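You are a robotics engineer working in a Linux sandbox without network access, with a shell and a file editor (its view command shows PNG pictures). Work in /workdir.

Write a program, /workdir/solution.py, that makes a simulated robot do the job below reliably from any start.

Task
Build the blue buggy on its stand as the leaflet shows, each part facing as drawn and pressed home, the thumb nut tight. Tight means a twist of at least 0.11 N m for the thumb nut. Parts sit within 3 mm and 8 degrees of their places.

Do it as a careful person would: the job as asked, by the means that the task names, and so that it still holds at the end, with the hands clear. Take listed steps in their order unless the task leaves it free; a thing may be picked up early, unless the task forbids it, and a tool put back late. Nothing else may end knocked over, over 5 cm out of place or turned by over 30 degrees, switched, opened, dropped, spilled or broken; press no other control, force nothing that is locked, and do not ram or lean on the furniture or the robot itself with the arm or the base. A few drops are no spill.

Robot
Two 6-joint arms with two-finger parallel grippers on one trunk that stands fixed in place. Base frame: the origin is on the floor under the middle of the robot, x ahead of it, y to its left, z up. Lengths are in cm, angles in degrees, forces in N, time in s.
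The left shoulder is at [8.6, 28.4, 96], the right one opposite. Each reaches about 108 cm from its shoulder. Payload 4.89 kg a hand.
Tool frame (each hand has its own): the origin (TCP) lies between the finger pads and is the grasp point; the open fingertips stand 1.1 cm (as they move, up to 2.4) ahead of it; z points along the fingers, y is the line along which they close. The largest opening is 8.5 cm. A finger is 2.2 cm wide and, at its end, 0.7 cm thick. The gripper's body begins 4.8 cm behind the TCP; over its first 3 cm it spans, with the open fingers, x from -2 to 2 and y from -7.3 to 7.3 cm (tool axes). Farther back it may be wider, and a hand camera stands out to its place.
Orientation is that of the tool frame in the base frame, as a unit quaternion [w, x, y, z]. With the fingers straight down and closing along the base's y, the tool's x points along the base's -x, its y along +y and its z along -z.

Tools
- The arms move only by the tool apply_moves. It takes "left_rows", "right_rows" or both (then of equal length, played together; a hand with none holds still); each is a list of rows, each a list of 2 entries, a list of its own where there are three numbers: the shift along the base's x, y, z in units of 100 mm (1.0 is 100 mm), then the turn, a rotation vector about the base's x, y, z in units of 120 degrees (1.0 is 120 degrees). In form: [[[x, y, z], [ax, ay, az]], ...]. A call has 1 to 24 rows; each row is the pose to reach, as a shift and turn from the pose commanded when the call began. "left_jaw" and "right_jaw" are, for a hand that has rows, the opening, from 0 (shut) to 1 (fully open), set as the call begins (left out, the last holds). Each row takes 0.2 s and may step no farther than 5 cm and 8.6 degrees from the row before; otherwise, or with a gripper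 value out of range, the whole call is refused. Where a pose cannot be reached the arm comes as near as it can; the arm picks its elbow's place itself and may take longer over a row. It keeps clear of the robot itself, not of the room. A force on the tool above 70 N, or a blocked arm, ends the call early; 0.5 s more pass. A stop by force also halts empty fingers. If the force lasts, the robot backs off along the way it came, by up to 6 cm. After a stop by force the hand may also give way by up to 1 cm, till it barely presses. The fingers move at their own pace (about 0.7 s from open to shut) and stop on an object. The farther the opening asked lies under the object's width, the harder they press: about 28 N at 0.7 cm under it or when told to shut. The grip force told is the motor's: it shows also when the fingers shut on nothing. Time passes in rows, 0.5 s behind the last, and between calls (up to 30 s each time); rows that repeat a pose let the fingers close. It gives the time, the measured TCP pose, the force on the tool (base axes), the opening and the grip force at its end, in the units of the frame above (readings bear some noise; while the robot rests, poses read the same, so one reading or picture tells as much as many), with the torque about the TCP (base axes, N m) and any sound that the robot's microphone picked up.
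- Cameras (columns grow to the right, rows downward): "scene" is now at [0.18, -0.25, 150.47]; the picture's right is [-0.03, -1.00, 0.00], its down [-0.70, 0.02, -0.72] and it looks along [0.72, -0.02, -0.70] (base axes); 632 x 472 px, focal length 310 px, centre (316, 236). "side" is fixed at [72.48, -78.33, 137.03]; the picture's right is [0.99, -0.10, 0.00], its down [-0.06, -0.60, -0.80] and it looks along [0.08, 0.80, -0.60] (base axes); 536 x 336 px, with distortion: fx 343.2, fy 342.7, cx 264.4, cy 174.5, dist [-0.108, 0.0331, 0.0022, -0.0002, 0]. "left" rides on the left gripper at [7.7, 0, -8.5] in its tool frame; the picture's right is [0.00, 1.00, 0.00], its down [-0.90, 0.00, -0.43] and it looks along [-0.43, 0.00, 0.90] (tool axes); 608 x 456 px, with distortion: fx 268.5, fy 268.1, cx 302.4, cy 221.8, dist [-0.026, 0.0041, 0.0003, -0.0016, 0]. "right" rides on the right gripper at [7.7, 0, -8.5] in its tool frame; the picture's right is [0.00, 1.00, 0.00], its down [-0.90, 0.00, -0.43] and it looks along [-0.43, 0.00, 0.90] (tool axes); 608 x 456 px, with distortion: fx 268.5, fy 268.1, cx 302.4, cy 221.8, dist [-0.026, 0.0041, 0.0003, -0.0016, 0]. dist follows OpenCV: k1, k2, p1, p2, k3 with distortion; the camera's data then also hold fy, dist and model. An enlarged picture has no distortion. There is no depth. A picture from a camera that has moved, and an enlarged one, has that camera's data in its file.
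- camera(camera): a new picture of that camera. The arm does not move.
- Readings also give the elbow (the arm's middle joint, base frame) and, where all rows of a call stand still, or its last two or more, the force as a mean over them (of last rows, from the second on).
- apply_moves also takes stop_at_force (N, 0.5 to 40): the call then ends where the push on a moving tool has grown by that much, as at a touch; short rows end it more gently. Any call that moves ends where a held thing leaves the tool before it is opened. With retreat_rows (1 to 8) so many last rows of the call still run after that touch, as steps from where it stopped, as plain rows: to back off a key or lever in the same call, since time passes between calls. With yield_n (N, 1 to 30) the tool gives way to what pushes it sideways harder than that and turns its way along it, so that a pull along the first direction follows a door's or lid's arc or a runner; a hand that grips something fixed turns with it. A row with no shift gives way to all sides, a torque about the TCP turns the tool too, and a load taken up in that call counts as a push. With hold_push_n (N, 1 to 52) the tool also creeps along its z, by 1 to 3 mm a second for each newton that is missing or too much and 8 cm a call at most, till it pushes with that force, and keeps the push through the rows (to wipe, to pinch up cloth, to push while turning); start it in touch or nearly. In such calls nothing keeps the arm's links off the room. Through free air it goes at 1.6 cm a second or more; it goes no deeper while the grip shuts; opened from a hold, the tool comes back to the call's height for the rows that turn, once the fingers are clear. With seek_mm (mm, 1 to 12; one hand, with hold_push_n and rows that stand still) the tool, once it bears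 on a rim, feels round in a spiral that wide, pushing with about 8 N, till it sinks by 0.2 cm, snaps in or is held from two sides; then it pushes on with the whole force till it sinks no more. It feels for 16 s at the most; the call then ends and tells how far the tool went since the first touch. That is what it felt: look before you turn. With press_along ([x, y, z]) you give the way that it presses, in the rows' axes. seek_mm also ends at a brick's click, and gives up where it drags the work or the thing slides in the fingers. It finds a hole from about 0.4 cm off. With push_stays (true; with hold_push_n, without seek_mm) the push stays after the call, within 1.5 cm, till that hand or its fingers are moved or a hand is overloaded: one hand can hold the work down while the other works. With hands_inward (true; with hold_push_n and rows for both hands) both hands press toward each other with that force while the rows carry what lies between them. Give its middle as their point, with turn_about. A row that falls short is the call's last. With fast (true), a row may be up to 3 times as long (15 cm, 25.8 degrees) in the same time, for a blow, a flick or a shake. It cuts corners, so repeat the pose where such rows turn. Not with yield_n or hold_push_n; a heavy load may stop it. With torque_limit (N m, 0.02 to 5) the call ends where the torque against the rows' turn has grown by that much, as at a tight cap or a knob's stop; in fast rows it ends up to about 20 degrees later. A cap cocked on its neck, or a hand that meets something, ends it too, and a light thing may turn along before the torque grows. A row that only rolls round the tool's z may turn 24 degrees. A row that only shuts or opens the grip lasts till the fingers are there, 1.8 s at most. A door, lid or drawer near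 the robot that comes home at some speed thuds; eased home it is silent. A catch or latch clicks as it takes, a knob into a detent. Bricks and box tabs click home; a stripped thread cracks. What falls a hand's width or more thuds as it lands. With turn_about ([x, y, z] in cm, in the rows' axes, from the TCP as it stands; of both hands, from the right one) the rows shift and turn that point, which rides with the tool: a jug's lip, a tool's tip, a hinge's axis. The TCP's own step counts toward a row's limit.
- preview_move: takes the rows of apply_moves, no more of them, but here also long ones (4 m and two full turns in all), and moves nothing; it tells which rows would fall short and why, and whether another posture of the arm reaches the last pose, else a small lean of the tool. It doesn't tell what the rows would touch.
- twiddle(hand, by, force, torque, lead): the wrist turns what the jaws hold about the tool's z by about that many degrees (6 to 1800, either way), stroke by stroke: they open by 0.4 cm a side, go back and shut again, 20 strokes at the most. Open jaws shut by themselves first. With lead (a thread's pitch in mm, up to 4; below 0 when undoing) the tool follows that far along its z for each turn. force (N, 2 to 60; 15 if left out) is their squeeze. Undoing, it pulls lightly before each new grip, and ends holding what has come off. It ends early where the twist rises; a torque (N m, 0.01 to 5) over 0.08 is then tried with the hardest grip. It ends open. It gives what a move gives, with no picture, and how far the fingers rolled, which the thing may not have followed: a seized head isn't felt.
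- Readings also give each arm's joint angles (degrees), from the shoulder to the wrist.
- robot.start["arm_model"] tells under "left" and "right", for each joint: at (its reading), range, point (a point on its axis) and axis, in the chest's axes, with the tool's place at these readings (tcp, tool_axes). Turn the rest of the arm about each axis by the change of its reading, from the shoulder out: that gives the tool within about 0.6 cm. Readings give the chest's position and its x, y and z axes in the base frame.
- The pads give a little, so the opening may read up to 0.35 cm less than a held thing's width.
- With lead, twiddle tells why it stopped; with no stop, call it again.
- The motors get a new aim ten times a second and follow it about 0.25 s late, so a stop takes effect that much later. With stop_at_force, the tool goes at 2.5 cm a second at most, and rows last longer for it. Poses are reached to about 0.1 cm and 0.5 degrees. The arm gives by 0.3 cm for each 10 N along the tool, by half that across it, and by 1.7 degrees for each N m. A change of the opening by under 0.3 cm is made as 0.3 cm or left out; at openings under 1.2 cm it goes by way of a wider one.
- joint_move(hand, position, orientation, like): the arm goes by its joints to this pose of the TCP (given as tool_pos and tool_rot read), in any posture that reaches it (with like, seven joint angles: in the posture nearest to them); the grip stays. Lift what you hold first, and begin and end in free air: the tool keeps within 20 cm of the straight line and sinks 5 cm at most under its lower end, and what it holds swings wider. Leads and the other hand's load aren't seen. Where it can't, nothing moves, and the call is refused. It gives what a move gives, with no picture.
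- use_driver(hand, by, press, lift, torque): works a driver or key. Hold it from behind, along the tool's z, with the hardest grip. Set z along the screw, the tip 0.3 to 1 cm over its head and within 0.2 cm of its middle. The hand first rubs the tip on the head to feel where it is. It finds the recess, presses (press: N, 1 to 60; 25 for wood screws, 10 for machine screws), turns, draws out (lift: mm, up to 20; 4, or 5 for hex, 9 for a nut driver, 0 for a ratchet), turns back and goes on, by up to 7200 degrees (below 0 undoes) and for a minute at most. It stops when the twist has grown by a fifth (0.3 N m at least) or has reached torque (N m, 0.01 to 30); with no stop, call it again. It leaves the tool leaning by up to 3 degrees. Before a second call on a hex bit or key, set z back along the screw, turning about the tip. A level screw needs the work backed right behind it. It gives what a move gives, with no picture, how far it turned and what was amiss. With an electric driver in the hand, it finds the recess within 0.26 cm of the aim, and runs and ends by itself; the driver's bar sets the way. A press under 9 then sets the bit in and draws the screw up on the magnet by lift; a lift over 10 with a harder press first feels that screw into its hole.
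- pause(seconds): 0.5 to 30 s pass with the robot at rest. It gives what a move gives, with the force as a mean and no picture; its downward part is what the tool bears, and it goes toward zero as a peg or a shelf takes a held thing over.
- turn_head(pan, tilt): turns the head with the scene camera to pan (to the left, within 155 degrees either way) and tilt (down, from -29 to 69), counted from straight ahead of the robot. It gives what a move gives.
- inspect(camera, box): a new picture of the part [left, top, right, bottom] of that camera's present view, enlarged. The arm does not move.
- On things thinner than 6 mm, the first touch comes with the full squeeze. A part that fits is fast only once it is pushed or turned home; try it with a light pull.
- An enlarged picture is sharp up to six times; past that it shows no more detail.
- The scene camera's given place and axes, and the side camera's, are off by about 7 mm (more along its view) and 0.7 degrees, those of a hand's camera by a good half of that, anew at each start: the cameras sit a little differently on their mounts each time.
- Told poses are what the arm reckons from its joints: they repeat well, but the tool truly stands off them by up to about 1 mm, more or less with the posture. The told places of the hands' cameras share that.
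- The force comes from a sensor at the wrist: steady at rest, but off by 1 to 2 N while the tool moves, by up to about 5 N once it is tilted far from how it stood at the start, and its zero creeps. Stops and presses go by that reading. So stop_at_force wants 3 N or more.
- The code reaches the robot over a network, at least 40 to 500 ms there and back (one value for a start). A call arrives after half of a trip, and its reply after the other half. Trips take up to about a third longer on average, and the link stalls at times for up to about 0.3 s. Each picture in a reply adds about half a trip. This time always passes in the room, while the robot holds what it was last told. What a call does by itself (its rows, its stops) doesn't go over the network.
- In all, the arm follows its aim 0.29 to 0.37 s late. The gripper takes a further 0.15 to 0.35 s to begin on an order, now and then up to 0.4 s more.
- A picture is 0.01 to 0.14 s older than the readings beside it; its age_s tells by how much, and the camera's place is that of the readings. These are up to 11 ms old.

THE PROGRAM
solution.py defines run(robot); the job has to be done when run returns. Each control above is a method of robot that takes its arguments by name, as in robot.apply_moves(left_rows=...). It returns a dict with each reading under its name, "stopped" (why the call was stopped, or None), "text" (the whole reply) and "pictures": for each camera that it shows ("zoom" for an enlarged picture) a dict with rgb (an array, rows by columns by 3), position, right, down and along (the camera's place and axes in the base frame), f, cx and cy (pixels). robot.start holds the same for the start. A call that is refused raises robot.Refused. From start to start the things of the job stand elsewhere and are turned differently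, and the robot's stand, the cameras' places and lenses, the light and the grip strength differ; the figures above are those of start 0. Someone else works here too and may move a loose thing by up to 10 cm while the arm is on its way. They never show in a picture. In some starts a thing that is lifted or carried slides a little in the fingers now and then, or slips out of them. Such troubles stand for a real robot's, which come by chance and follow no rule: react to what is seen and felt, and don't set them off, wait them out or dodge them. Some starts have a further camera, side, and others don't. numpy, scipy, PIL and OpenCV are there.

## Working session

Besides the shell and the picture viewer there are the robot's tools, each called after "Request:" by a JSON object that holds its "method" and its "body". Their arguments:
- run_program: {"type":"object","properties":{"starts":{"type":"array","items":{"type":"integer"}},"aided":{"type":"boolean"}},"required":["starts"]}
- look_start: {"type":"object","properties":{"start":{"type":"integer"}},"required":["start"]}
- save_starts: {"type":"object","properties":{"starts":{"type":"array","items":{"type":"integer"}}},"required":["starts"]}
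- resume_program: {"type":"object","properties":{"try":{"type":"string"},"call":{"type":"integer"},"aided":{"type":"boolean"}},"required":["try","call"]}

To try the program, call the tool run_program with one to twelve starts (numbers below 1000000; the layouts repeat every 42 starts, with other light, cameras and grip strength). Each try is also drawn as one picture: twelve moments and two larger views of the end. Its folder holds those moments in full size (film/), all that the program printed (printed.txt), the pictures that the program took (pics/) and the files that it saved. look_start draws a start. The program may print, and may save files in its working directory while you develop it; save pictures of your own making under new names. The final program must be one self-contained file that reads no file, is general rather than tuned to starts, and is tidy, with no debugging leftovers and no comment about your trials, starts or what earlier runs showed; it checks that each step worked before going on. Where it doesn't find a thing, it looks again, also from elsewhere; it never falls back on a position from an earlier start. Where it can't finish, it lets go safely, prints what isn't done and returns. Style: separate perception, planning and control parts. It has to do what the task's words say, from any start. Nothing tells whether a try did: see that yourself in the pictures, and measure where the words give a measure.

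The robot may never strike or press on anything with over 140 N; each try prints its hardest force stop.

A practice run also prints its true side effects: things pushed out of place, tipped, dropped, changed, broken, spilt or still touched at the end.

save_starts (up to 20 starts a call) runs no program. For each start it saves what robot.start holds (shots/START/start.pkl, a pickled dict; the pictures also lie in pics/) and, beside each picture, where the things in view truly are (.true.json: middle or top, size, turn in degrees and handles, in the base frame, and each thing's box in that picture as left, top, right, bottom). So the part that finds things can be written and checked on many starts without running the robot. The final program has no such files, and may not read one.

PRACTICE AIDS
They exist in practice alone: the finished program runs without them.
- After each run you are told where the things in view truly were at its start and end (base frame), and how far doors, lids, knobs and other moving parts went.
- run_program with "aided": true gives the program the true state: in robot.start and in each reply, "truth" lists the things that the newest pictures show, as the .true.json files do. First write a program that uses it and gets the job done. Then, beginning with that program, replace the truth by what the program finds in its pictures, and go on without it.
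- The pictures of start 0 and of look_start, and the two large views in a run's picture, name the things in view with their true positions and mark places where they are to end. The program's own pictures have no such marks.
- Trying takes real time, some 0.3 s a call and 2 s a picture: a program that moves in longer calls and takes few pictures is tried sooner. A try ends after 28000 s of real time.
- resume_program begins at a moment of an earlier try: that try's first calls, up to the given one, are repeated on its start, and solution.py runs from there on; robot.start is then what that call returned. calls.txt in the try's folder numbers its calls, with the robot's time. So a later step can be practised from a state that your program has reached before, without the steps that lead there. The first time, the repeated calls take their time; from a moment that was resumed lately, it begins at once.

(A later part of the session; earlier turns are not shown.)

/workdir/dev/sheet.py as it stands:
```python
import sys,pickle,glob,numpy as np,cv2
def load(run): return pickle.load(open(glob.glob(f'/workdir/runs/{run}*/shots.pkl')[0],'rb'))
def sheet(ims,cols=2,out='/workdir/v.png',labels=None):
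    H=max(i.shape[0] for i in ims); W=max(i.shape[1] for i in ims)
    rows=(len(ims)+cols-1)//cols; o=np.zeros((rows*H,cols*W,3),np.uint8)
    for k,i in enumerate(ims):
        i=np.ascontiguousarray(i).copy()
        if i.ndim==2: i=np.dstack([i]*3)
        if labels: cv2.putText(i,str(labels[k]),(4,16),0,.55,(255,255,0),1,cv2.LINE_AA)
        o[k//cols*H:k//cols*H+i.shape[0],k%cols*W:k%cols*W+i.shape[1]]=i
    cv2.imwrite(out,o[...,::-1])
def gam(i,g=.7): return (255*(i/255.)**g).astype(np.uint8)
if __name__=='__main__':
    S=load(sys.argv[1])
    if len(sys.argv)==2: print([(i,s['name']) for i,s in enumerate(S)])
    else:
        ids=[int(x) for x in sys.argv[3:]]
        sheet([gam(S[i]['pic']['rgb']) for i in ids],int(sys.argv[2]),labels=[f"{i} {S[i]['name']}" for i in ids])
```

```bash
cd /workdir && cat src/32_grasps.py src/34_routes.py src/50_scout.py
```

```text
SWEEP = 0.3
MOST_TILT = 68
REGRASP_COST = 10
ROOM_COSTS = np.array([np.inf, 6, 2.5, 0.7, 0, 0])


@dataclass
class Holds:
    """Ways to hold a part: the tool's poses in the part's frame, their widths and their costs."""
    poses: np.ndarray
    widths: np.ndarray
    costs: np.ndarray

    def __getitem__(self, index):
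        return Holds(self.poses[index], self.widths[index], self.costs[index])


def under_pad(points, offsets):
    """How far each (x, z) point lies within the pad, for each (x, z) place of the pad's tip."""
    across, along = np.moveaxis(points[None] - offsets[:, None], -1, 0)
    return np.minimum(PAD_HALF_WIDTH - abs(across), -along)


def pinch_holds(shape, pinch):
    """The holds by one pair of faces, from all round, that bite well and touch nothing else."""
    spans, normal = np.array(pinch.spans, float), np.eye(3)[pinch.axis]
    centre, width = spans.mean(1), np.ptp(spans[pinch.axis])
    face = np.unique(grid(*[np.linspace(*span, 9) for span in spans]) * (1 - normal), axis=0)
    face -= centre * (1 - normal)
    body = np.r_[shape.skin_points[:600], shape.outline] - centre
    proud = body[abs(body @ normal) > width / 2 + 0.04]
    offsets = grid(np.arange(-3, 4) * 0.3, np.arange(-0.5, 1.3, 0.2))
    for heading in np.arange(0, 360, 7.5):
        along = turn(normal, heading) @ np.roll(normal, 1)
        plane = np.array([np.cross(normal, along), along])
        cover = under_pad(face @ plane.T, offsets)
        touch = np.clip(cover, 0, 0.2) + 1e-9
        bite, off_centre = cover.max(1), norm(touch @ face / touch.sum(1)[:, None])
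        costs = pinch.cost + 6 * np.fmax(0.75 - bite, 0) + 1.5 * off_centre + 0.5 * abs(offsets[:, 0])
        tools = offsets - [0, fingertip(width)]
        fine = (bite > 0.25) & (tools[:, 1] - (body @ along).min() < 4.4) & \
            ~np.any(under_pad(proud @ plane.T, offsets) > -0.12, axis=1)
        for s in BOTH:
            rot = np.c_[s * plane[0], s * normal, along]
            yield pose(centre + tools[fine] @ plane, rot), np.full(fine.sum(), width), costs[fine]


@lru_cache(None)
def holds_of(kind):
    found = [holds for pinch in kind.pinches for holds in pinch_holds(kind.shape, pinch)]
    return Holds(*map(np.concatenate, zip(*found)))


def tilt(tools):
    return angle(tools[..., :3, 2], -Z)


def way_out(tools):
    """The most upright direction in which the pads slide off what they hold."""
    closing = tools[..., :3, 1]
    return unit(Z - closing * closing[..., 2:])


def leaning(tools):
    """The cost of a tool's tilt, and of closing the fingers along a slope."""
    tilts, slopes = tilt(tools), abs(90 - angle(tools[..., :3, 1], Z))
    return np.where(tilts < MOST_TILT, (tilts / 45) ** 4 + (slopes / 30) ** 2, np.inf)


def crowding(room, tools, widths):
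    """The cost of too little room round the open fingers and the hand."""
    costs = np.zeros(len(tools))
    for width in np.unique(widths):
        these = np.flatnonzero(widths == width)
        fingers, hand = gripper_points(width, SWEEP)
        kept = room(tools[these], fingers)
        free = these[kept > 0]
        kept[kept > 0] = np.minimum(kept[kept > 0], np.fmax(room(tools[free], hand) - 1, 0))
        costs[these] = ROOM_COSTS[kept]
    return costs


def rest_pose(shape, up):
    """The shape's pose on the floor z = 0, with its middle over the origin."""
    rot = shortest_turn(up, Z)
    return pose(np.r_[-(rot @ shape.middle)[:2], -(shape.outline @ rot[2]).min()], rot)


def least_over_twins(kind, where, holds, cost_of):
    """For each hold, its least cost over the twins of a part's pose, and that twin."""
    twins = kind.twins(where)
    costs = np.array([cost_of(twin @ holds.poses, holds.widths) for twin in twins])
    return costs.min(0), twins[costs.argmin(0)]


def on_bare_table(tools, widths):
    """The cost of tool poses over a floor z = 0 with nothing else about."""
    def room(poses, points):
        lowest = (poses[:, 2, :3].astype('f') @ points.T.astype('f')).min(1, initial=np.inf)
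        return np.searchsorted(Relief.MARGINS, lowest + poses[:, 2, 3])

    costs = leaning(tools)
    able = np.isfinite(costs)
    costs[able] += crowding(room, tools[able], widths[able])
    return costs


def rest_costs(kind, holds):
    """For each of a part's rests and each hold, the cost of standing the hand there."""
    return np.array([least_over_twins(kind, rest_pose(kind.shape, up), holds, on_bare_table)[0]
                     for up in kind.rests])


@lru_cache(None)
def usual_rest_costs(kind):
    return rest_costs(kind, holds_of(kind))


@dataclass
class Pick:
    """How to take a part: with which hand, by which hold, and from which twin of its pose."""
    cost: float
    side: str
    hold: Holds
    twin: np.ndarray
    opening: float = 0.0


class GraspPlanner:
    """Chooses holds that bring a part to its slot, by way of rests on the table if need be."""

    def __init__(self, world, arms):
        self.world, self.arms = world, arms
        self.failures = []

    def stance(self, side, relief, tools, widths):
        """The cost of standing an arm with its fingers round a part at each tool pose."""
        arm, costs = self.arms[side], leaning(tools)
        able = np.flatnonzero(np.isfinite(costs))
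        joints = arm.solve(tools[able])
        costs[able] += arm.strain(joints) + arm.strain(arm.solve(shifted(tools[able], 8 * Z))) / 4
        able, joints = able[np.isfinite(costs[able])], joints[np.isfinite(costs[able])]
        costs[able[~relief.clears(arm.forward(joints)[1][:, 3:], WRIST_RADIUS)]] = np.inf
        costs[able] += crowding(relief.room, tools[able], widths[able])
        sloping = np.flatnonzero(np.isfinite(costs) & (abs(tools[:, 2, 1]) > 0.15))
        above = shifted(tools[sloping], 1.5 * way_out(tools[sloping]))
        costs[sloping] += crowding(relief.room, above, widths[sloping])
        for failed in self.failures:
            alike = (tools[:, :3, :3] * failed[:3, :3]).sum((1, 2)) > 2.93
            costs += 4 * (alike & (norm(tools[:, :3, 3] - failed[:3, 3]) < 2))
        return costs

    def fitting(self, side, relief, part, holds):
        """For each hold, the cost of putting the part in with it, and the twin of the goal."""
        def cost_of(tools, widths):
            return self.stance(side, relief, tools, widths) + 1.5 * (tilt(tools) / 30) ** 2

        costs, goals = least_over_twins(part.kind, self.world.goal(part), holds, cost_of)
        if part.slot.sideways and side != part.slot.side:
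            costs[:] = np.inf
        if part.slot.lead:
            on_axis = (tilt(holds.poses) < 5) & (norm(holds.poses[:, :2, 3]) < 0.25)
            costs[~on_axis] = np.inf
        return costs + holds.costs, goals

    def onward(self, side, relief, part):
        """The cost still to come after taking the part by each hold, or from each rest."""
        holds, resting = holds_of(part.kind), usual_rest_costs(part.kind)
        held = fitting = self.fitting(side, relief, part, holds)[0]
        for _ in range(3):
            lying = REGRASP_COST + (resting + holds.costs + held).min(1)
            held = np.minimum(fitting, (resting + lying[:, None]).min(0))
        return held, lying

    def pick(self, part):
        """The best way to take a part from where it lies, or None."""
        relief, holds, picks = Relief(self.world, part), holds_of(part.kind), []
        for side in self.arms:
            ahead = holds.costs + self.onward(side, relief, part)[0]
            useful = np.flatnonzero(np.isfinite(ahead))
            if len(useful):
                costs, twins = least_over_twins(part.kind, part.pose, holds[useful],
                                                partial(self.stance, side, relief))
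                best = np.argmin(costs + ahead[useful])
                across = 0.1 * max(-SIDES[side] * part.middle[1], 0)
                picks.append(Pick(costs[best] + ahead[useful][best] + across, side,
                                  holds[useful[best]], twins[best]))
        pick = min(picks, key=lambda p: p.cost, default=None)
        if pick is None or np.isinf(pick.cost):
            return None
        tool, width = (pick.twin @ pick.hold.poses)[None], pick.hold.widths
        sweeps = [sweep for sweep in (0.5, 0.75) if width + 2 * sweep <= FULL_OPENING and
                  relief.room(tool, np.concatenate(gripper_points(width, sweep)))[0] >= 2]
        pick.opening = width + 2 * max(sweeps, default=SWEEP)
        return pick

    def place(self, side, part, hold):
        """Where a held part should go: whether into its slot, and its pose there; or None."""
        relief = Relief(self.world, part)
        (cost,), (goal,) = self.fitting(side, relief, part, hold)
        held, lying = self.onward(side, relief, part)
        by_rest = rest_costs(part.kind, hold)[:, 0] + lying
        for rest in np.argsort(by_rest):
            if by_rest[rest] < cost - 3:
                where = self._resting_place(side, relief, part, hold, rest, held)
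                if where is not None:
                    return False, where
        return (True, goal) if np.isfinite(cost) else None

    def _resting_place(self, side, relief, part, hold, rest, held):
        """A bare place and a heading at which the part can be laid down and taken up anew."""
        kind, holds, world = part.kind, holds_of(part.kind), self.world
        flat = rest_pose(kind.shape, kind.rests[rest])
        spots = np.c_[world.bare_places, np.full(len(world.bare_places), world.level)]
        ring = turn(Z, np.arange(0, 360, 20)) @ X
        yard = np.concatenate([ring * share * (kind.shape.radius + 1.5) for share in (0, 0.3, 0.6, 1)])
        spots = spots[relief.room(pose(spots), yard + 0.4 * Z) >= 3]
        spots = spots[spots[:, 0] > world.edge + kind.shape.radius + 1.5]
        if not len(spots):
            return None
        spots = np.random.default_rng(len(self.failures)).permutation(spots)[:120]
        stands = pose(spots[:, None], turn(Z, np.arange(0, 360, 15))).reshape(-1, 4, 4)

        def cost_at(places, hold):
            twin = least_over_twins(kind, flat, hold, on_bare_table)[1][0]
            return twin, self.stance(side, relief, places @ twin @ hold.poses[0],
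                                     hold.widths.repeat(len(places)))

        twin, costs = cost_at(stands, hold)
        costs += 2 * np.exp((world.edge + kind.shape.radius - stands[:, 0, 3]) / 2) + \
            0.03 * abs(stands[:, 1, 3] - world.chassis.pose[1, 3])
        short = np.argsort(costs)[:600]
        ahead = holds.costs + held
        choices = np.argsort(usual_rest_costs(kind)[rest] + ahead)[:60]
        choices = choices[np.unique(holds.poses[choices, :3, :3].round(2), True, axis=0)[1]]
        costs = costs[short] + np.min([cost_at(stands[short], holds[[k]])[1] + ahead[k]
                                       for k in np.sort(choices)[:8]], axis=0)
        return stands[short[costs.argmin()]] @ twin if np.isfinite(costs.min()) else None

    def touch(self, part, point, way, sides):
        """A hand and a tool pose that set the shut fingertips on a part, or None.

        They meet it on the line that runs along the way through one of its points.
        """
        skin = apply(part.pose, part.shape.skin_points - point) - part.pose[:3, 3]
        reach = 0.9 if way[2] < -0.5 else 0.4
        target = apply(part.pose, point) + way * (skin[norm(np.cross(skin, way)) < reach] @ way).min()
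        if way[2] < -0.5:
            rots = np.concatenate([turn(Y, -lean) @ outlook(np.arange(0, 360, 15), 0) for lean in (0, 8)])
            tips = np.array([0, 0, fingertip(0)])
        else:
            rots = np.concatenate([turn(Y, -lean) @ outlook(swing(Z, X, way), np.arange(20, 41, 5))
                                   for lean in (0, 10, 20)])
            tips = np.array([0.08 - PAD_HALF_WIDTH, 0, fingertip(0) - 0.1])
        tools, relief = pose(target - rots @ tips, rots), Relief(self.world, part)
        costs = np.array([self.stance(side, relief, tools, np.zeros(len(tools))) for side in sides])
        side, best = np.unravel_index(np.argmin(costs + tilt(tools) / 10), costs.shape)
        return (sides[side], tools[best]) if np.isfinite(costs[side, best]) else None


ROW_STEP, ROW_TURN = 4.0, 7.5


def straight_path(start, goal, step=ROW_STEP):
    """Poses from start (left out) to goal, no more than a step and a row's turn apart."""
    distance, degrees = apart(start, goal)
    count = int(np.ceil(max(distance / step, degrees / ROW_TURN) - 0.002))
    return [twisted(start, twist_between(start, goal) * (k + 1) / count) for k in range(count)]


def crossings(arm, start, goal):
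    """Paths that turn the tool as the joints like to: along a straight line, and along an arc."""
    ends = arm.solve(np.array([start, goal]))
    if not np.isnan(ends).any():
        count = int(max(abs(ends[1] - ends[0]).sum(), apart(start, goal)[0])) + 2
        arc = arm.forward(np.linspace(*ends, count))[0]
        yield pose(np.linspace(start[:3, 3], goal[:3, 3], count), arc[:, :3, :3])
        yield arc


def thinned(arm, path):
    """As few of a fine path's poses as keep the steps within a row's limits."""
    joints, kept = arm.solve(path), [0]
    for k in range(2, len(path)):
        distance, degrees = apart(path[kept[-1]], path[k])
        if distance > ROW_STEP or degrees > ROW_TURN or abs(joints[k] - joints[kept[-1]]).max() > 10:
            kept.append(k - 1)
    return [*path[kept[1:]], path[-1]]


def plan_route(arm, relief, start, goal, points):
    """A lift, a crossing and a descent that carry the points over everything; or None."""
    for height in min(start[2, 3], goal[2, 3]) + np.arange(0, 32, 1.5):
        up, over = (shifted(end, Z * max(height - end[2, 3], 0)) for end in (start, goal))
        for path in crossings(arm, up, over):
            joints = arm.solve(path)
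            if not np.isnan(joints).any() and abs(np.diff(joints, axis=0)).max() < 8 and \
                    relief.clears(arm.forward(joints)[1][:, 3:], WRIST_RADIUS).all() and \
                    np.all(relief.room(path, points, 4) == 5):
                slow = shifted(goal, Z * min(over[2, 3] - goal[2, 3], 3))
                return (straight_path(start, up), thinned(arm, path),
                        straight_path(over, slow, 3) + straight_path(slow, goal, 1))
    return None


def sighting_poses(mount, target, distance, rots):
    """The tool's poses, at these rotations, with the camera aimed at the target from a distance."""
    return pose(target - rots @ (mount[:3, 2] * distance + mount[:3, 3]), rots)


def outlook(headings, tilts):
    """The tool's rotation when tilted forward from upright and then turned to a heading."""
    return turn(Z, headings) @ turn(Y, -np.asarray(tilts)) @ DOWN


class Lookouts:
    """The poses from which one hand's camera can see a thing, and how good they are."""

    def __init__(self, arm, mount, relief, thing, others, distance):
        rots = outlook(*grid(np.arange(-180, 180, 15), (-4, 10, 24)).T)
        tools = np.concatenate([sighting_poses(mount, thing.middle, distance + more, rots)
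                                for more in (0, 5)])
        joints = arm.solve(tools)
        costs = arm.strain(joints) + np.repeat([0, 0.7], len(rots)) + abs(tilt(tools) - 10) / 40
        clear = relief.room(shifted(tools, -2 * Z), all_gripper_points(FULL_OPENING), 4) == 5
        able = np.isfinite(costs) & clear
        self.arm, self.tools, self.joints, self.costs = arm, tools[able], joints[able], costs[able]
        self.target, self.eyes = thing.middle, (self.tools @ mount)[:, :3, 3]
        points = apply(thing.pose, 0.9 * thing.shape.skin_points[:24] + 0.1 * thing.shape.middle)
        self.costs += [8 * (1 - in_sight(points, eye, others).mean()) for eye in self.eyes]

    def best(self, here, earlier_eyes, facing=None):
        """A pose near the present one, with a line of sight unlike the earlier ones."""
        sights = unit(self.eyes - self.target)
        costs = self.costs + np.nan_to_num(abs(self.joints - self.arm.solve(here[None])).sum(1)) / 200
        for eye in earlier_eyes:
            costs += 8 * np.fmax(1 - angle(sights, eye - self.target) / 50, 0)
        if facing is not None:
            costs += 20 * np.fmax(0.5 - sights @ facing, 0)
        return self.tools[costs.argmin()]


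# ======================================================================================
# The job
# ======================================================================================

class Scout:
    """Takes the cameras round to find the chassis, the cards and the parts."""

    HEAD_ANGLES = ((0, 42), (20, 42), (-20, 42), (0, 55), (0, 30))
    CALIBRATION_OUTLOOKS = ((100, 15), (30, 35), (10, 0), (-50, 20))

    def __init__(self, link, world, arms):
        self.world, self.arms, self.head = world, arms, Head(link)
        self.overview = []

    def survey(self):
        world = self.world
        self.arms.park_both()
        front, fit = self._spot_chassis()
        world.set_up(levelled(fit.pose))
        world.edge = find_table_edge(front, world)
        sightings = [(front, fit)]
        for hand in self.arms.hands.values():
            sightings += self._calibration_round(hand)
        world.set_up(levelled(calibrate(sightings, world.chassis.pose)))
        world.edge = find_table_edge(front, world)
        self.overview = self._overlook()
        world.bare_places = find_bare_places(self.overview, world)
        for side in SIDES:
            self._find_card(side)
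        for side in reversed(SIDES):
            parts = [part for part in world.parts if part.slot.side == side]
            for part in sorted(parts, key=lambda p: (p.slot.holder is None, -p.shape.radius)):
                self.locate(part)

    def _spot_chassis(self):
        for angles in self.HEAD_ANGLES:
            wide = self.head.face(*angles)
            ahead = np.array([80, 0, self.world.level])
            learn_white([self.head.look(ahead, 30)])
            for near in spot_chassis(wide, self.world.level):
                view = self.head.look(near - 2 * Z, 22)
                fit = find_chassis(view, near, 4)
                if fit.good:
                    return view, fit
        raise Setback("the chassis isn't to be seen")

    def _calibration_round(self, hand):
        """Fits of the chassis in views from several sides."""
        target, views = apply(self.world.chassis.pose, -X), []
        for heading, lean in self.CALIBRATION_OUTLOOKS:
            tool = sighting_poses(hand.mount, target, 28, outlook(-SIDES[hand.side] * heading, lean))
            if np.isfinite(hand.arm.strain(hand.arm.solve(tool[None]))[0]):
                self.arms.travel(hand, tool, FULL_OPENING)
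                views.append(hand.look(target, 11))
        learn_white(views)
        fits = [(view, find_chassis(view, self.world.chassis.pose[:3, 3], 2)) for view in views]
        fits = [(view, fit) for view, fit in fits if fit.good]
        if len(fits) < 2:
            raise Setback(f"the {hand.side} camera doesn't make out the chassis")
        return fits

    def _overlook(self):
        """The scene camera's views of the table to the right and to the left of the stand."""
        self.arms.park_both()
        middle = self.world.chassis.pose[:3, 3] - 3 * Z
        return [self.head.look(middle + 23 * sign * Y, 27) for sign in SIDES.values()]

    def _find_card(self, side):
        world, card = self.world, self.world.cards[side]
        card.pose = find_card(self.overview[list(SIDES).index(side)], side, world).pose
        views = self.look_round(self.arms.hands[side], card, 2, 34, 17)
        fit = fit_card(views, card, world)
        if not fit.good:
            fit = max((find_card(view, side, world) for view in views), key=lambda f: f.score)
            card.pose = fit.pose
            fit = fit_card(views, card, world)
        card.pose = fit.pose
        self.overview += views
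        for part in world.parts:
            if part.slot.side == side and part.slot.holder is not None:
                part.pose = card.pose @ part.slot.holder

    def nearest_hand(self, point):
        """The hand on that side of the robot; near the middle, the one that is already out."""
        return max(self.arms.hands.values(), key=lambda hand: SIDES[hand.side] * point[1] +
                   24 * (apart(hand.pose, hand.parking)[0] > 1))

    def look_round(self, hand, thing, count, distance, half, earlier=(), facing=None):
        """Pictures of a thing from several sides."""
        lookouts = Lookouts(hand.arm, hand.mount, Relief(self.world), thing,
                            self.world.things(thing), distance)
        if not len(lookouts.tools):
            raise Setback(f"the {hand.side} camera can't be brought there")
        views = list(earlier)
        for _ in range(count):
            tool = lookouts.best(hand.pose, [view.eye for view in views], facing)
            self.arms.travel(hand, tool, FULL_OPENING)
            views.append(hand.look(thing.middle, half))
        return views

    def look_closely(self, part):
        """Measures a part's pose, if it lies about where it's believed to."""
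        hand, half = self.nearest_hand(part.middle), max(part.shape.radius + 2, 4.5)
        views = self.look_round(hand, part, 2, 23, half)
        fit = find_near(views, part, self.world)
        top = fit.pose[:3, 2]
        unread = part.kind.lookalikes and all(unit(v.eye - part.middle) @ top < 0.25 for v in views)
        if fit.score > 0.75 and (unread or not fit.good):
            part.pose = fit.pose
            views = self.look_round(hand, part, 1, 23, half, views, top if unread else None)
            fit = find_near(views, part, self.world)
        found = fit.good and not overlaps(part.shape, fit.pose, self.world.things(part))
        part.pose = fit.pose if found else None
        return found

    def _sweep(self, side):
        """A hand camera's views of the table and the chassis on its side."""
        hand, views = self.arms.hands[side], []
        for x, y, heading in ((-8, 8, 60), (8, 8, 60), (12, 26, 20), (-8, 30, 0)):
            target = apply(self.world.chassis.pose, (x, SIDES[side] * y, -3))
            tool = sighting_poses(hand.mount, target, 33, outlook(-SIDES[side] * heading, 5))
            if np.isfinite(hand.arm.strain(hand.arm.solve(tool[None]))[0]):
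                self.arms.travel(hand, tool, FULL_OPENING)
                views.append(hand.look(target, 18))
        return views

    def locate(self, part):
        """Finds a loose part: where it's believed to be, else wherever its like shows."""
        if part.pose is not None and self.look_closely(part):
            return
        side, tried = part.slot.side, []
        other = next(s for s in SIDES if s != side)
        for take_views in (lambda: self.overview, self._overlook, partial(self._sweep, side),
                           partial(self._sweep, other)):
            fits = find_loose(take_views(), part, self.world)
            fits.sort(key=lambda fit: -fit.score - 0.5 * (
                SIDES[side] * (fit.pose[1, 3] - self.world.chassis.pose[1, 3]) > 0))
            for fit in [f for f in fits if all(apart(f.pose, t)[0] > 1.5 for t in tried)][:3]:
                tried.append(fit.pose)
                part.pose = fit.pose
                if self.look_closely(part):
                    return
        raise Setback(f"the {part.slot.name} isn't to be found")
```

```bash
cd /workdir && cat dev/env.py dev/trailer.py dev/build.py; ls runs/013_start4 runs/013_start4/pics | head -80
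```

```text
import sys,os,glob,json,time,pickle; sys.path.insert(0,'/workdir/dev')
from sheet import *
for _f in sorted(glob.glob('/workdir/src/*.py')): exec(compile(open(_f).read(),_f,'exec'))
np.set_printoptions(precision=2,suppress=True,linewidth=200)
def overlay(v,items,col=(0,255,0),im=None):
    if im is None: im=gam(v.rgb.astype(np.uint8)).copy()
    for i,(sh,T) in enumerate(items):
        _,pts,_,w=sh.contour(apply(inverse(T),v.eye),1500); pts=apply(T,pts)
        if len(pts)==0: continue
        for (a,b) in v.project(pts[v.shows(pts,items[:i]+items[i+1:])]): cv2.circle(im,(int(a*16+8),int(b*16+8)),8,col,-1,cv2.LINE_AA,4)
    return im
KINDS={'motor':MOTOR,'clamp':CLAMP,'nut':NUT,'wheel':WHEEL,'controller':CONTROLLER,'shield':SHIELD,'pack':BATTERY,'receiver':RECEIVER,'sensor':SENSOR,'lamp':LAMP}
RUNS=['009_start0','010_start6','010_start9','010_start15','010_start22']
def dataset(run):
    """views, chassis pose, [(name, hand, pose, views)]"""
    S=load(run); ch,errs=pickle.load(open(f'/workdir/dev/cal_{run}.pkl','rb')); P=pickle.load(open('/workdir/dev/poses.pkl','rb')); cams={}
    for s in S:
        if s['hand'] not in cams: cams[s['hand']]=Camera(s['pic']); cams[s['hand']].error=errs[s['hand']]
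        s['v']=View(s['pic'],cams[s['hand']],[(gripper_shape(8.5),pose(*s['tool']))] if 'tool' in s else [])
    for h in cams: learn_white([s['v'] for s in S if s['hand']==h and s['name'][:2] in('ch','C','L','R')])
    L=[s for s in S if s['hand']!='scene' and s['name'][:2] not in('ch','ca')]
    return S,ch,[(L[i]['name'].split('_')[0],L[i]['hand'],P[run,i//3],[s['v'] for s in L[i:i+3]]) for i in range(0,len(L),3)],{'left':P[run,'lcard'],'right':P[run,'rcard']}


# ---------------- development trailer ----------------
import pickle, time, traceback, base64, zlib, sys
np.set_printoptions(precision=2, suppress=True, linewidth=200)
DEV = dict(n=FIRST_CALL, looks=[], builder=None, log=open('log.txt', 'w'), t0=time.time(), truth=None)
def log(*a):
    DEV['log'].write(' '.join(f'{x:.2f}' if isinstance(x, float) else str(x) for x in a) + '\n'); DEV['log'].flush()
_print = print
def print(*a):
    log('PRINT', *a); _print(f"[{DEV['n']}]", *[f'{x:.2f}' if isinstance(x, float) else x for x in a])
_call = Link.call
def call(self, control, **k):
    DEV['n'] += 1
    r = _call(self, control, **k)
    if r.get('truth'): DEV['truth'] = r['truth']
    side = k.get('hand') or ('left' if 'left_rows' in k else 'right' if 'right_rows' in k else None)
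    opts = {a: (len(b) if a.endswith('rows') else np.round(b, 2).tolist() if not isinstance(b, str) else b) for a, b in k.items()}
    s = f"#{DEV['n']} {r.get('clock')} {control} {opts}"
    if side: s += f" -> {r[side + '_tool_pos']} F{r[side + '_ft_force']} gap {r[side + '_finger_gap']}"
    known = ('clock', 'left_', 'right_', 'chest', 'head pan', 'truth')
    extra = [l for l in r['text'].split('\n') if l.strip() and not l.startswith(known)]
    log(s, 'STOPPED ' + str(r['stopped']) if r['stopped'] else '', ' | '.join(extra)[:600] if control not in ('inspect', 'camera') else '')
    return r
Link.call = call
def snapshot():
    b = DEV['builder']; w = b.world
    return dict(chassis=w.chassis.pose, stand=w.stand.pose, cards={s: c.pose for s, c in w.cards.items()}, level=w.level, edge=w.edge, bare=w.bare_places,
                parts=[(p.pose, p.fitted, p.doubtful) for p in w.parts], head=(b.scout.head.told, b.scout.head.camera.error, b.scout.head.camera.white),
                hands={s: (h.camera.error, h.camera.white, h.mount) for s, h in b.arms.hands.items()}, start=DEV['start'])
def wrap_look(cls):
    f = cls.look
    def look(self, point, half):
        v = f(self, point, half); v.n = DEV['n']
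        DEV['looks'].append(dict(n=v.n, side=getattr(self, 'side', 'scene'), told=v.told, focal=v.focal, centre=v.centre, gap=getattr(self, 'gap', None), tool=getattr(self, 'pose', None),
                                 grip=getattr(self, 'grip', None), load=self.load.slot.name if getattr(self, 'load', None) else None, state=snapshot(), truth=DEV['truth']))
        return v
    cls.look = look
wrap_look(Hand); wrap_look(Head)
FITS = []
_judge = judge
def shape_name(shape):
    return next((s.name.split()[-1] for s in SLOTS if s.kind.shape is shape), 'chassis' if shape is CHASSIS else 'card')
def note(label, views, shape, fit, before=None):
    FITS.append(([v.n for v in views if hasattr(v, 'n')], shape_name(shape), label, fit.pose))
    d = '' if before is None else twist_between(before, fit.pose) * [1, 1, 1, 57.3, 57.3, 57.3]
    log('   FIT', label, shape_name(shape), FITS[-1][0], f'e{fit.edges:.2f} p{fit.paint:.2f} n{fit.seen}', apply(fit.pose, shape.middle), 'up', fit.pose[2, :3], d)
def judge(views, shape, where, *a, **k):
    fit = _judge(views, shape, where, *a, **k)
    caller = sys._getframe(1)
    if 'self' in caller.f_locals and isinstance(caller.f_locals['self'], (Builder, Scout)): note(caller.f_code.co_name, views, shape, fit, where)
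    return fit
def wrap_fit(name, get):
    f = globals()[name]
    def g(*a):
        views, shape, before = get(*a); fit = f(*a); note(name, views, shape, fit, before); return fit
    globals()[name] = g
wrap_fit('find_near', lambda v, p, w: (v, p.shape, p.pose))
wrap_fit('fit_card', lambda v, p, w: (v, p.shape, p.pose))
wrap_fit('find_chassis', lambda v, *a: ([v], CHASSIS, None))
wrap_fit('find_in_hand', lambda v, p, t, g, o: ([v], p.shape, t @ g))
_misfit = misfit
def misfit(part, chassis, where):
    r = _misfit(part, chassis, where); local = part.kind.nearest_twin(inverse(chassis) @ where, part.slot.place)
    log('   MISFIT', part.slot.name, np.array(r), twist_between(part.slot.place, local) * [1, 1, 1, 57.3, 57.3, 57.3]); return r
_pick = GraspPlanner.pick
def pick(self, part):
    k = _pick(self, part)
    log('   PICK', part.slot.name, k and f'{k.side} cost {k.cost:.1f} hold {k.hold.costs:.1f} w {k.hold.widths:.2f} open {k.opening:.1f} tilt {tilt(k.twin @ k.hold.poses):.0f} at {k.hold.poses[:3, 3]}'); return k
GraspPlanner.pick = pick
_place = GraspPlanner.place
def place(self, side, part, hold):
    r = _place(self, side, part, hold)
    log('   PLACE', r and f'slot={r[0]} {r[1][:3, 3]} up {r[1][2, :3]} tilt {tilt(r[1] @ hold.poses[0]):.0f}'); return r
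GraspPlanner.place = place
_locate = Scout.locate
def locate(self, part):
    log('== locate', part.slot.name); return _locate(self, part)
Scout.locate = locate
_install = Builder.install
def install(self, part):
    if part.fitted: return
    pickle.dump(snapshot(), open(f"state_{DEV['n']}.pkl", 'wb'))
    if STOP_AT and part.slot.name == STOP_AT: raise Setback('dev stop')
    log('===== install', part.slot.name, 'from call', DEV['n'], 'real', int(time.time() - DEV['t0'])); _install(self, part)
Builder.install = install
_init = Builder.__init__
def init(self, robot):
    state = STATE and pickle.loads(zlib.decompress(base64.b64decode(STATE)))
    if state:
        class Resumed:
            start = {**state['start'], **{k: v for k, v in robot.start.items() if k != 'pictures'}}
            def __getattr__(s, n): return getattr(robot, n)
        for p in Resumed.start['pictures'].values(): p['rgb'] = np.zeros(p['shape'])
        _init(self, Resumed()); w = self.world
        w.chassis.pose, w.stand.pose, w.level, w.edge, w.bare_places = (state[k] for k in ('chassis', 'stand', 'level', 'edge', 'bare'))
        for s, c in w.cards.items(): c.pose = state['cards'][s]
        for p, v in zip(w.parts, state['parts']): p.pose, p.fitted, p.doubtful = v
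        h = self.scout.head; h.told, h.camera.error, h.camera.white = state['head']
        for s, h in self.arms.hands.items(): h.camera.error, h.camera.white, h.mount = state['hands'][s]
        self.scout.survey = lambda: None
    else: _init(self, robot)
    st = state['start'] if state else robot.start
    DEV['start'] = {**{k: st[k] for k in ('arm_model', 'chest position', 'chest axes')},
                    'pictures': {n: {**{k: v for k, v in p.items() if k != 'rgb'}, 'shape': p['rgb'].shape} for n, p in st['pictures'].items()}}
    DEV['builder'] = self
Builder.__init__ = init
_run = run
def run(robot):
    try: (EXPERIMENT or _run)(robot)
    except Exception: print(traceback.format_exc()[-900:])
    pickle.dump((DEV['looks'], FITS), open('looks.pkl', 'wb'))
    _print('calls', DEV['n'], 'pictures', len(DEV['looks']), 'real', int(time.time() - DEV['t0']))
"""build.py [final] [state=path] [stop=name] [exp=file]"""
import sys,glob,base64,zlib
a=dict((x.split('=',1)+[''])[:2] for x in sys.argv[1:])
s=''.join(open(f).read() for f in sorted(glob.glob('/workdir/src/*.py')))
if 'final' not in a:
    st=base64.b64encode(zlib.compress(open(a['state'],'rb').read())).decode() if 'state' in a else None
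    n=int(a['state'].split('_')[-1][:-4]) if st else 0
    s+=f'\nSTATE = {st!r}\nFIRST_CALL = {n}\nSTOP_AT = {a.get("stop")!r}\nEXPERIMENT = None\n'
    if 'exp' in a: s+=open(a['exp']).read()
    s+=open('/workdir/dev/trailer.py').read()
compile(s,'solution.py','exec'); open('/workdir/solution.py','w').write(s); print(len(s.split('\n')),'lines')
runs/013_start4:
calls.txt
film
film.png
log.txt
looks.pkl
pics
printed.txt
solution.py
state_205.pkl

runs/013_start4/pics:
244_zoom.json
244_zoom.png
246_zoom.json
246_zoom.png
251_zoom.json
251_zoom.png
259_zoom.json
259_zoom.png
265_zoom.json
265_zoom.png
273_zoom.json
273_zoom.png
277_zoom.json
277_zoom.png
279_zoom.json
279_zoom.png
281_zoom.json
281_zoom.png
284_zoom.json
284_zoom.png
289_zoom.json
289_zoom.png
299_zoom.json
299_zoom.png
302_zoom.json
302_zoom.png
304_zoom.json
304_zoom.png
309_zoom.json
309_zoom.png
317_zoom.json
317_zoom.png
```

```bash
cd /workdir && cat dev/sheet.py; cat src/22_search.py | sed -n 1,200p; cat src/30_kinematics.py
```

```text
import sys,pickle,glob,numpy as np,cv2
def load(run): return pickle.load(open(glob.glob(f'/workdir/runs/{run}*/shots.pkl')[0],'rb'))
def sheet(ims,cols=2,out='/workdir/v.png',labels=None):
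    H=max(i.shape[0] for i in ims); W=max(i.shape[1] for i in ims)
    rows=(len(ims)+cols-1)//cols; o=np.zeros((rows*H,cols*W,3),np.uint8)
    for k,i in enumerate(ims):
        i=np.ascontiguousarray(i).copy()
        if i.ndim==2: i=np.dstack([i]*3)
        if labels: cv2.putText(i,str(labels[k]),(4,16),0,.55,(255,255,0),1,cv2.LINE_AA)
        o[k//cols*H:k//cols*H+i.shape[0],k%cols*W:k%cols*W+i.shape[1]]=i
    cv2.imwrite(out,o[...,::-1])
def gam(i,g=.7): return (255*(i/255.)**g).astype(np.uint8)
if __name__=='__main__':
    S=load(sys.argv[1])
    if len(sys.argv)==2: print([(i,s['name']) for i,s in enumerate(S)])
    else:
        ids=[int(x) for x in sys.argv[3:]]
        sheet([gam(S[i]['pic']['rgb']) for i in ids],int(sys.argv[2]),labels=[f"{i} {S[i]['name']}" for i in ids])

def colour_features(rgb):
    """Two chroma coordinates and the log of the brightness, for table-balanced colours."""
    red, green, blue = np.moveaxis(rgb, -1, 0)
    total = red + green + blue + 0.25
    return np.stack([(red - green) / total, (red + green - 2 * blue) / (2 * total),
                     np.log(total / 3.25)], -1)


@lru_cache(None)
def paint_table():
    """For a grid of balanced colours, the chance of each paint."""
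    levels = (np.arange(64) + 0.5) / 28
    features = colour_features(np.stack(np.meshgrid(levels, levels, levels, indexing='ij'), -1))
    odds = []
    for name in PAINTS:
        hue, chroma, light, *spreads = PAINT_COLOURS[name]
        local = (features @ turn(Z, hue) - [chroma, 0, light]) / spreads
        odds.append((1 + (local ** 2).sum(-1) / 8) ** -5.5 / np.prod(spreads))
    odds = np.stack(odds, -1).reshape(-1, len(PAINTS))
    return (odds / (odds.sum(1, keepdims=True) + 0.05)).astype(np.float32)


def paint_chances(view, rgb):
    cells = np.minimum(rgb / view.camera.white * 28, 63).astype(int)
    return paint_table()[(cells[..., 0] * 64 + cells[..., 1]) * 64 + cells[..., 2]]


def learn_white(views):
    """Takes the bare table's colour in some pictures of one camera as its white."""
    colours = np.concatenate([v.rgb[::3, ::3].reshape(-1, 3) for v in views])
    grey = colours[np.ptp(colours, axis=1) < 0.25 * colours.max(1)]
    grey = grey[grey.mean(1) > 0.65 * np.percentile(grey.mean(1), 80)]
    views[0].camera.white = np.median(grey, axis=0)


def paint_weights(paints):
    """Weights of skin samples that give small patches of colour a fair say."""
    weights = (np.bincount(paints, minlength=1)[paints] + 4.0) ** -0.5
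    return np.where(paints == PAINTS.index('silver'), 0, weights)


def paint_match(views, shape, where, others=()):
    """How well the colours in the pictures agree with the shape at this pose."""
    total, weight = 0.0, 1.0
    for view in views:
        points, paints = shape.skin(apply(inverse(where), view.eye))
        points = apply(where, points)
        seen = view.shows(points, others)
        if seen.any():
            colours = view.sample(view.project(points[seen])[None])[0]
            weights = paint_weights(paints[seen])
            total += weights @ paint_chances(view, colours)[np.arange(seen.sum()), paints[seen]]
            weight += weights.sum()
    return total / weight


def judge(views, shape, where, spread=0.2, prior=None, others=(), most=400):
    """Refines a pose, and scores its colours as well."""
    fit = refine(views, shape, where, spread, prior, others, most)
    fit.paint = paint_match(views, shape, fit.pose, others)
    return fit


class Finder:
    """Searches pictures for one shape over many rotations, by sliding point templates."""

    EDGE_POINTS, SKIN_POINTS, HALO_POINTS, BINS = 60, 36, 14, 8
    SIGHTS = sphere_points(320)

    def __init__(self, shape, cell):
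        self.shape, self.cell = shape, cell
        self.main_paint = np.bincount(shape.paints[shape.skin_solid]).argmax()
        self.templates = {}

    def _template(self, sight):
        """Edge, skin and halo points as seen along one sight line, with normals and paints."""
        if sight not in self.templates:
            shape, chance = self.shape, np.random.default_rng(sight)
            eye = shape.middle + self.SIGHTS[sight] * max(30, 4 * shape.radius)
            _, edges, normals, weights = shape.contour(eye, 300)
            halo = edges + 2 * self.cell * normals
            halo = halo[~shape.hides(2 * halo - eye, eye)]
            skin, paints = shape.skin(eye)
            picks = [chance.choice(len(w), n, len(w) < 2 * n, w / w.sum()) for w, n in (
                (weights ** 2, self.EDGE_POINTS), (paint_weights(paints) + 1e-6, self.SKIN_POINTS),
                (np.ones(len(halo)), self.HALO_POINTS))]
            points = np.concatenate([edges[picks[0]], skin[picks[1]], halo[picks[2]]])
            self.templates[sight] = points - shape.middle, normals[picks[0]], paints[picks[1]]
        return self.templates[sight]

    def _responses(self, view, centre, axes, half):
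        """Maps of edge direction and of paint, on a grid square to the line of sight."""
        fine = int(np.clip(self.cell * view.scale(centre) / 1.5, 1, 4))
        size = 2 * half + 1
        ticks = ((np.arange(size * fine) + 0.5) / fine - size / 2) * self.cell
        grid = centre + ticks[None, :, None] * axes[0] + ticks[:, None, None] * axes[1]
        blur = max(0.7, 0.4 * self.cell * view.scale(centre) / fine)
        rgb = view.sample(view.project(grid), cv2.GaussianBlur(view.rgb, (0, 0), blur))
        level = cv2.blur(rgb.mean(2), (5, 5)) + 40
        dx, dy = (cv2.Sobel(rgb, cv2.CV_32F, *d) / 8 for d in ((1, 0), (0, 1)))
        xx, yy, xy = ((p * q).sum(2) for p, q in ((dx, dx), (dy, dy), (dx, dy)))
        contrast = np.maximum(np.sqrt(xx + yy) - 1.2, 0) / level
        strength, direction = contrast / (contrast + 0.04), 0.5 * np.arctan2(2 * xy, xx - yy)
        maps = [strength * np.cos(direction - k * np.pi / self.BINS) ** 8 for k in range(self.BINS)]
        chances = paint_chances(view, rgb)
        maps += [*np.moveaxis(chances, -1, 0), 1 - chances[..., self.main_paint]]
        maps = np.array(maps).reshape(-1, size, fine, size, fine)
        maps = np.concatenate([maps[:self.BINS].max((2, 4)), maps[self.BINS:].mean((2, 4))])
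        return (100 * maps + 150 * ndimage.maximum_filter(maps, (1, 3, 3))).astype(np.uint8)

    def _slide(self, view, centre, rotations, shifts):
        """The score of each rotation at each shift across the line of sight."""
        toward, distance = unit(view.eye - centre), norm(view.eye - centre)
        across = unit(np.cross(toward, view.pose[:3, 1]))
        axes = np.array([across, np.cross(toward, across), toward])
        reach = int(1.15 * self.shape.radius / self.cell) + 4
        windows = sliding_window_view(self._responses(view, centre, axes, reach + shifts),
                                      (2 * shifts + 1,) * 2, axis=(1, 2))
        sights, which = np.unique((toward @ rotations @ self.SIGHTS.T).argmax(1), return_inverse=True)
        points, normals, paints = (np.array(t)[which] for t in zip(*map(self._template, sights)))
        onto = (axes @ rotations).transpose(0, 2, 1)
        points, normals = points @ onto, normals @ onto
        cells = np.rint(points[..., :2] / (1 - points[..., 2:] / distance) / self.cell).astype(int)
        cells = np.clip(cells + reach, 0, 2 * reach)
        bins = np.rint(np.arctan2(normals[..., 1], normals[..., 0]) / np.pi * self.BINS).astype(int)
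        halo = np.full((len(rotations), self.HALO_POINTS), self.BINS + len(PAINTS))
        channels = np.concatenate([bins % self.BINS, self.BINS + paints, halo], axis=1)
        scores = np.zeros((len(rotations), 2 * shifts + 1, 2 * shifts + 1), np.uint16)
        for k in range(channels.shape[1]):
            scores += windows[channels[:, k], cells[:, k, 1], cells[:, k, 0]]
        return scores, axes

    def guesses(self, views, centre, reach, rotations, places, count):
        """The best distinct poses; places gives, for a rotation, where the middle may lie."""
        shifts = int((reach + 0.5) / self.cell) + 1
        slid = [self._slide(view, centre, rotations, shifts) for view in views]
        found = []
        for k in np.argsort(-sum(s.max((1, 2)).astype(int) for s, _ in slid))[:400]:
            middles = places(rotations[k])
            total = np.zeros(len(middles))
            for view, (scores, axes) in zip(views, slid):
                local = (middles - centre) @ axes.T
                cells = local[:, :2] / (1 - local[:, 2:] / norm(view.eye - centre)) / self.cell
                cells = np.rint(cells).astype(int) + shifts
                inside = np.all((cells >= 0) & (cells <= 2 * shifts), axis=1)
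                total[inside] += scores[k, cells[inside, 1], cells[inside, 0]]
            origin = middles[total.argmax()] - rotations[k] @ self.shape.middle
            found.append((total.max(), pose(origin, rotations[k])))
        chosen = []
        for _, where in sorted(found, key=lambda f: -f[0]):
            if all(np.sum(where[:3, :3] * c[:3, :3]) < 2.88 or
                   norm(where[:3, 3] - c[:3, 3]) > 4 * self.cell for c in chosen):
                chosen.append(where)
                if len(chosen) == count:
                    break
        return chosen

    def best(self, views, guesses, others=()):
        fits = [judge(views, self.shape, where, 2 * self.cell, None, others, 160)
                for where in guesses]
        fits = sorted(fits, key=lambda fit: -fit.score)[:3]
        return max((judge(views, self.shape, fit.pose, 0.2, None, others) for fit in fits),
                   key=lambda fit: fit.score)

    def lying(self, views, centre, reach, rotations, floors, count=14, others=()):
        """The best fit with the middle over a place near centre and the foot on one of the floors."""
        ticks = np.arange(-reach, reach + 1e-6, self.cell)
        feet = grid(ticks + centre[0], ticks + centre[1], floors)
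        outline = self.shape.outline - self.shape.middle
        return self.best(views, self.guesses(views, centre, reach, rotations,
                                             lambda rot: feet - Z * (outline @ rot[2]).min(),
                                             count), others)

    def pinched(self, view, tool, expected):
        """The likeliest pose of a thing that may have slid and turned between the pads."""
        centre, ticks = apply(expected, self.shape.middle), np.arange(-1.6, 1.61, self.cell)
        middles = centre + grid(ticks, [0], ticks) @ tool[:3, :3].T
        rotations = turn(tool[:3, 1], np.arange(-90, 91, 5)) @ expected[:3, :3]
        guesses = self.guesses([view], centre, 1.6, rotations, lambda _: middles, 8)
        return self.best([view], guesses).pose


def spins(ups, step):
    """The rotations that turn one of these directions of a part upward, at every heading."""
    return np.concatenate([turn(Z, np.arange(0, 360, step)) @ shortest_turn(up, Z) for up in ups])


@lru_cache(None)
def finder(shape):
    return Finder(shape, 0.2 if shape.radius < 8 else 0.4)


@lru_cache(None)
def any_rotation():
    return np.concatenate([spins(sphere_points(90), 15), spins([X, -X, Y, -Y, Z, -Z], 10)])


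# ======================================================================================
# Planning
# ======================================================================================

def cone(axis, a, b, value, sign):
    """The angle about the axis that brings the dot product of a and b to the value."""
    fixed = (a @ axis) * (b @ axis)
    along, across = dot(a, b) - fixed, dot(np.cross(axis, a), b)
    ratio = (value - fixed) / np.hypot(along, across)
    opening = np.arccos(np.where(abs(ratio) <= 1, ratio, np.nan))
    return np.degrees(np.arctan2(across, along) + sign * opening)


class Kinematics:
    """One six-joint arm with three parallel axes, kept in the posture that it starts in."""

    def __init__(self, model, chest):
        joints = np.flatnonzero(norm(np.array(model['axis'])) > 0.5)
        self.start, self.limits = (np.array(model[k])[joints] for k in ('at', 'range'))
        self.points = apply(chest, np.array(model['point'])[joints])
        self.axes = unit(np.array(model['axis'])[joints]) @ chest[:3, :3].T
        self.tool = chest @ pose(model['tcp'], squared(model['tool_axes']))
        self.wrist = self.points[5] + self.axes[5] * ((self.points[4] - self.points[5]) @ self.axes[5])
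        self.posture = min(itertools.product(BOTH, repeat=3), key=lambda signs: np.nan_to_num(
            norm(self.solve(self.tool[None], signs)[0] - self.start), nan=np.inf))

    def forward(self, joints):
        """The tool's poses, and a point on each joint, for rows of joint angles."""
        chain, points = np.eye(4)[None].repeat(len(joints), 0), []
        for point, axis, change in zip(self.points, self.axes, (joints - self.start).T):
            points.append(apply(chain, point[None])[:, 0])
            rot = turn(axis, change)
            chain = chain @ pose(point - rot @ point, rot)
        return chain @ self.tool, np.stack(points, 1)

    def solve(self, tools, posture=None):
        """Joint angles for a stack of tool poses; NaN where a pose is out of reach."""
        shoulder, flip, elbow = posture or self.posture
        points, axes, hinge = self.points, self.axes, self.axes[1]
        change = tools @ inverse(self.tool)
        wrist = apply(change, self.wrist[None])[:, 0] - points[0]
        pan = cone(axes[0], hinge, wrist, hinge @ (self.wrist - points[0]), shoulder)
        back = turn(axes[0], -pan)
        rest = back @ change[:, :3, :3]
        bend = cone(axes[4], axes[5], hinge, rest @ axes[5] @ hinge, flip)
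        roll = swing(axes[5], hinge @ rest, hinge @ turn(axes[4], bend))
        pitch = rest @ turn(axes[5], -roll) @ turn(axes[4], -bend)
        flat = np.eye(3) - np.outer(hinge, hinge)
        span = (rotate(back, wrist) + points[0] - pitch @ (self.wrist - points[3]) - points[1]) @ flat
        upper, fore = (points[2] - points[1]) @ flat, (points[3] - points[2]) @ flat
        fold = cone(axes[2], fore, upper, (dot(span, span) - upper @ upper - fore @ fore) / 2, elbow)
        lift = swing(hinge, upper + turn(axes[2], fold) @ fore, span)
        nod = (swing(hinge, axes[4], pitch @ axes[4]) - lift - fold * (axes[2] @ hinge)) \
            * (axes[3] @ hinge)
        middle = self.limits.mean(1)
        joints = (self.start + np.c_[pan, lift, fold, nod, bend, roll] - middle + 180) % 360
        joints += middle - 180
        joints[~np.all((joints >= self.limits[:, 0]) & (joints <= self.limits[:, 1]), 1)] = np.nan
        return joints

    def strain(self, joints):
        """A cost that grows toward the arm's limits and its singular postures."""
        spare = np.minimum(joints - self.limits[:, 0], self.limits[:, 1] - joints).min(1)
        spare = np.minimum.reduce([spare - 4, joints[:, 2] - 12, 72 - abs(abs(joints[:, 4]) - 90)])
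        return np.where(spare > 0, 2 * np.exp(-np.fmax(spare, 0) / 8), np.inf)


class Relief:
    """The height of everything on the table, grown by several margins."""

    CELL, MARGINS = 0.1, (0.08, 0.2, 0.35, 0.6, 1.2)

    def __init__(self, world, *but):
        self.corner = np.array([world.edge - 12, world.chassis.pose[1, 3] - 64])
        heights = np.full((680, 1280), world.level, np.float32)
        heights[:int(11 / self.CELL)] = 0
        for shape, where in world.things(*but):
            for solid, planes in zip(shape.solids, shape.solid_planes):
                self._raise(heights, apply(where, solid.corners), planes @ inverse(where), solid)
        self.grown = [self._grow(heights, margin / self.CELL) + margin for margin in self.MARGINS]
        self.roof = self._grow(self.grown[-1][::10, ::10].copy(), 5)

    @staticmethod
    def _grow(heights, cells):
        size = 2 * round(cells) + 1
        return cv2.dilate(heights, cv2.getStructuringElement(cv2.MORPH_ELLIPSE, (size, size)))

    def _raise(self, heights, corners, planes, solid):
        """Draws one convex solid."""
        low, high = (np.clip((end[:2] - self.corner) / self.CELL, 0, heights.shape).astype(int)
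                     for end in (corners.min(0) - solid.rounding, corners.max(0) + solid.rounding + 0.1))
        window = heights[low[0]:high[0], low[1]:high[1]]
        centres = self.corner + (grid(*map(np.arange, low, high)) + 0.5) * self.CELL
        slopes = np.where(abs(planes[:, 2]) < 1e-4, 1e-4, planes[:, 2])
        levels = -(centres @ planes[:, :2].T + planes[:, 3] - 0.02) / slopes
        top, bottom = levels[:, slopes > 0].min(1), levels[:, slopes < 0].max(1)
        np.maximum(window, np.where(top >= bottom, top, 0).reshape(window.shape), out=window)

    def _above(self, heights, points, cell):
        cells = ((points[..., :2] - self.corner) / cell).astype(np.int32)
        cells = np.clip(cells, 0, np.array(heights.shape, np.int32) - 1)
        return np.all(points[..., 2] > heights[cells[..., 0], cells[..., 1]], axis=-1)

    def room(self, poses, points, least=0):
        """For each pose, how many of the margins the points that it carries keep."""
        kept = np.zeros(len(poses), int)
        for start in range(0, len(poses), 300):
            clear = np.arange(start, min(start + 300, len(poses)))
            placed = apply(poses[clear].astype(np.float32), points.astype(np.float32))
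            for level in range(least, len(self.grown)):
                above = self._above(self.grown[level], placed, self.CELL)
                clear, placed = clear[above], placed[above]
                kept[clear] = level + 1
        return kept

    def clears(self, points, radius):
        """Whether balls around each set of points stay above everything near them."""
        return self._above(self.roof, points - radius * Z, 10 * self.CELL)


def hull_points(solids, spacing):
    """Points along the solids' edges and over their faces."""
    points = []
    for solid in solids:
        for triangle in solid.corners[ConvexHull(solid.corners).simplices]:
            count = int(norm(triangle - np.roll(triangle, 1, 0)).max() / spacing * 2) + 1
            shares = grid(*[np.arange(count + 1) / count] * 2)
            shares = shares[shares.sum(1) < 1.001]
            points.append(np.c_[shares, 1 - shares.sum(1)] @ triangle)
    points = np.concatenate([solid.corners for solid in solids] + points)
    first = np.unique(np.rint(points / spacing), axis=0, return_index=True)[1]
    return np.concatenate([solid.corners for solid in solids] + [points[first]])


@lru_cache(256)
def gripper_points(gap, sweep):
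    """Points on the fingers, and on the rest of the hand, as it opens from a gap by a sweep."""
    return hull_points(finger_solids(gap, sweep), 0.4), hull_points(hand_solids(gap + sweep), 1.3)


def all_gripper_points(gap):
    return np.concatenate(gripper_points(round(float(gap), 1), 0))
```

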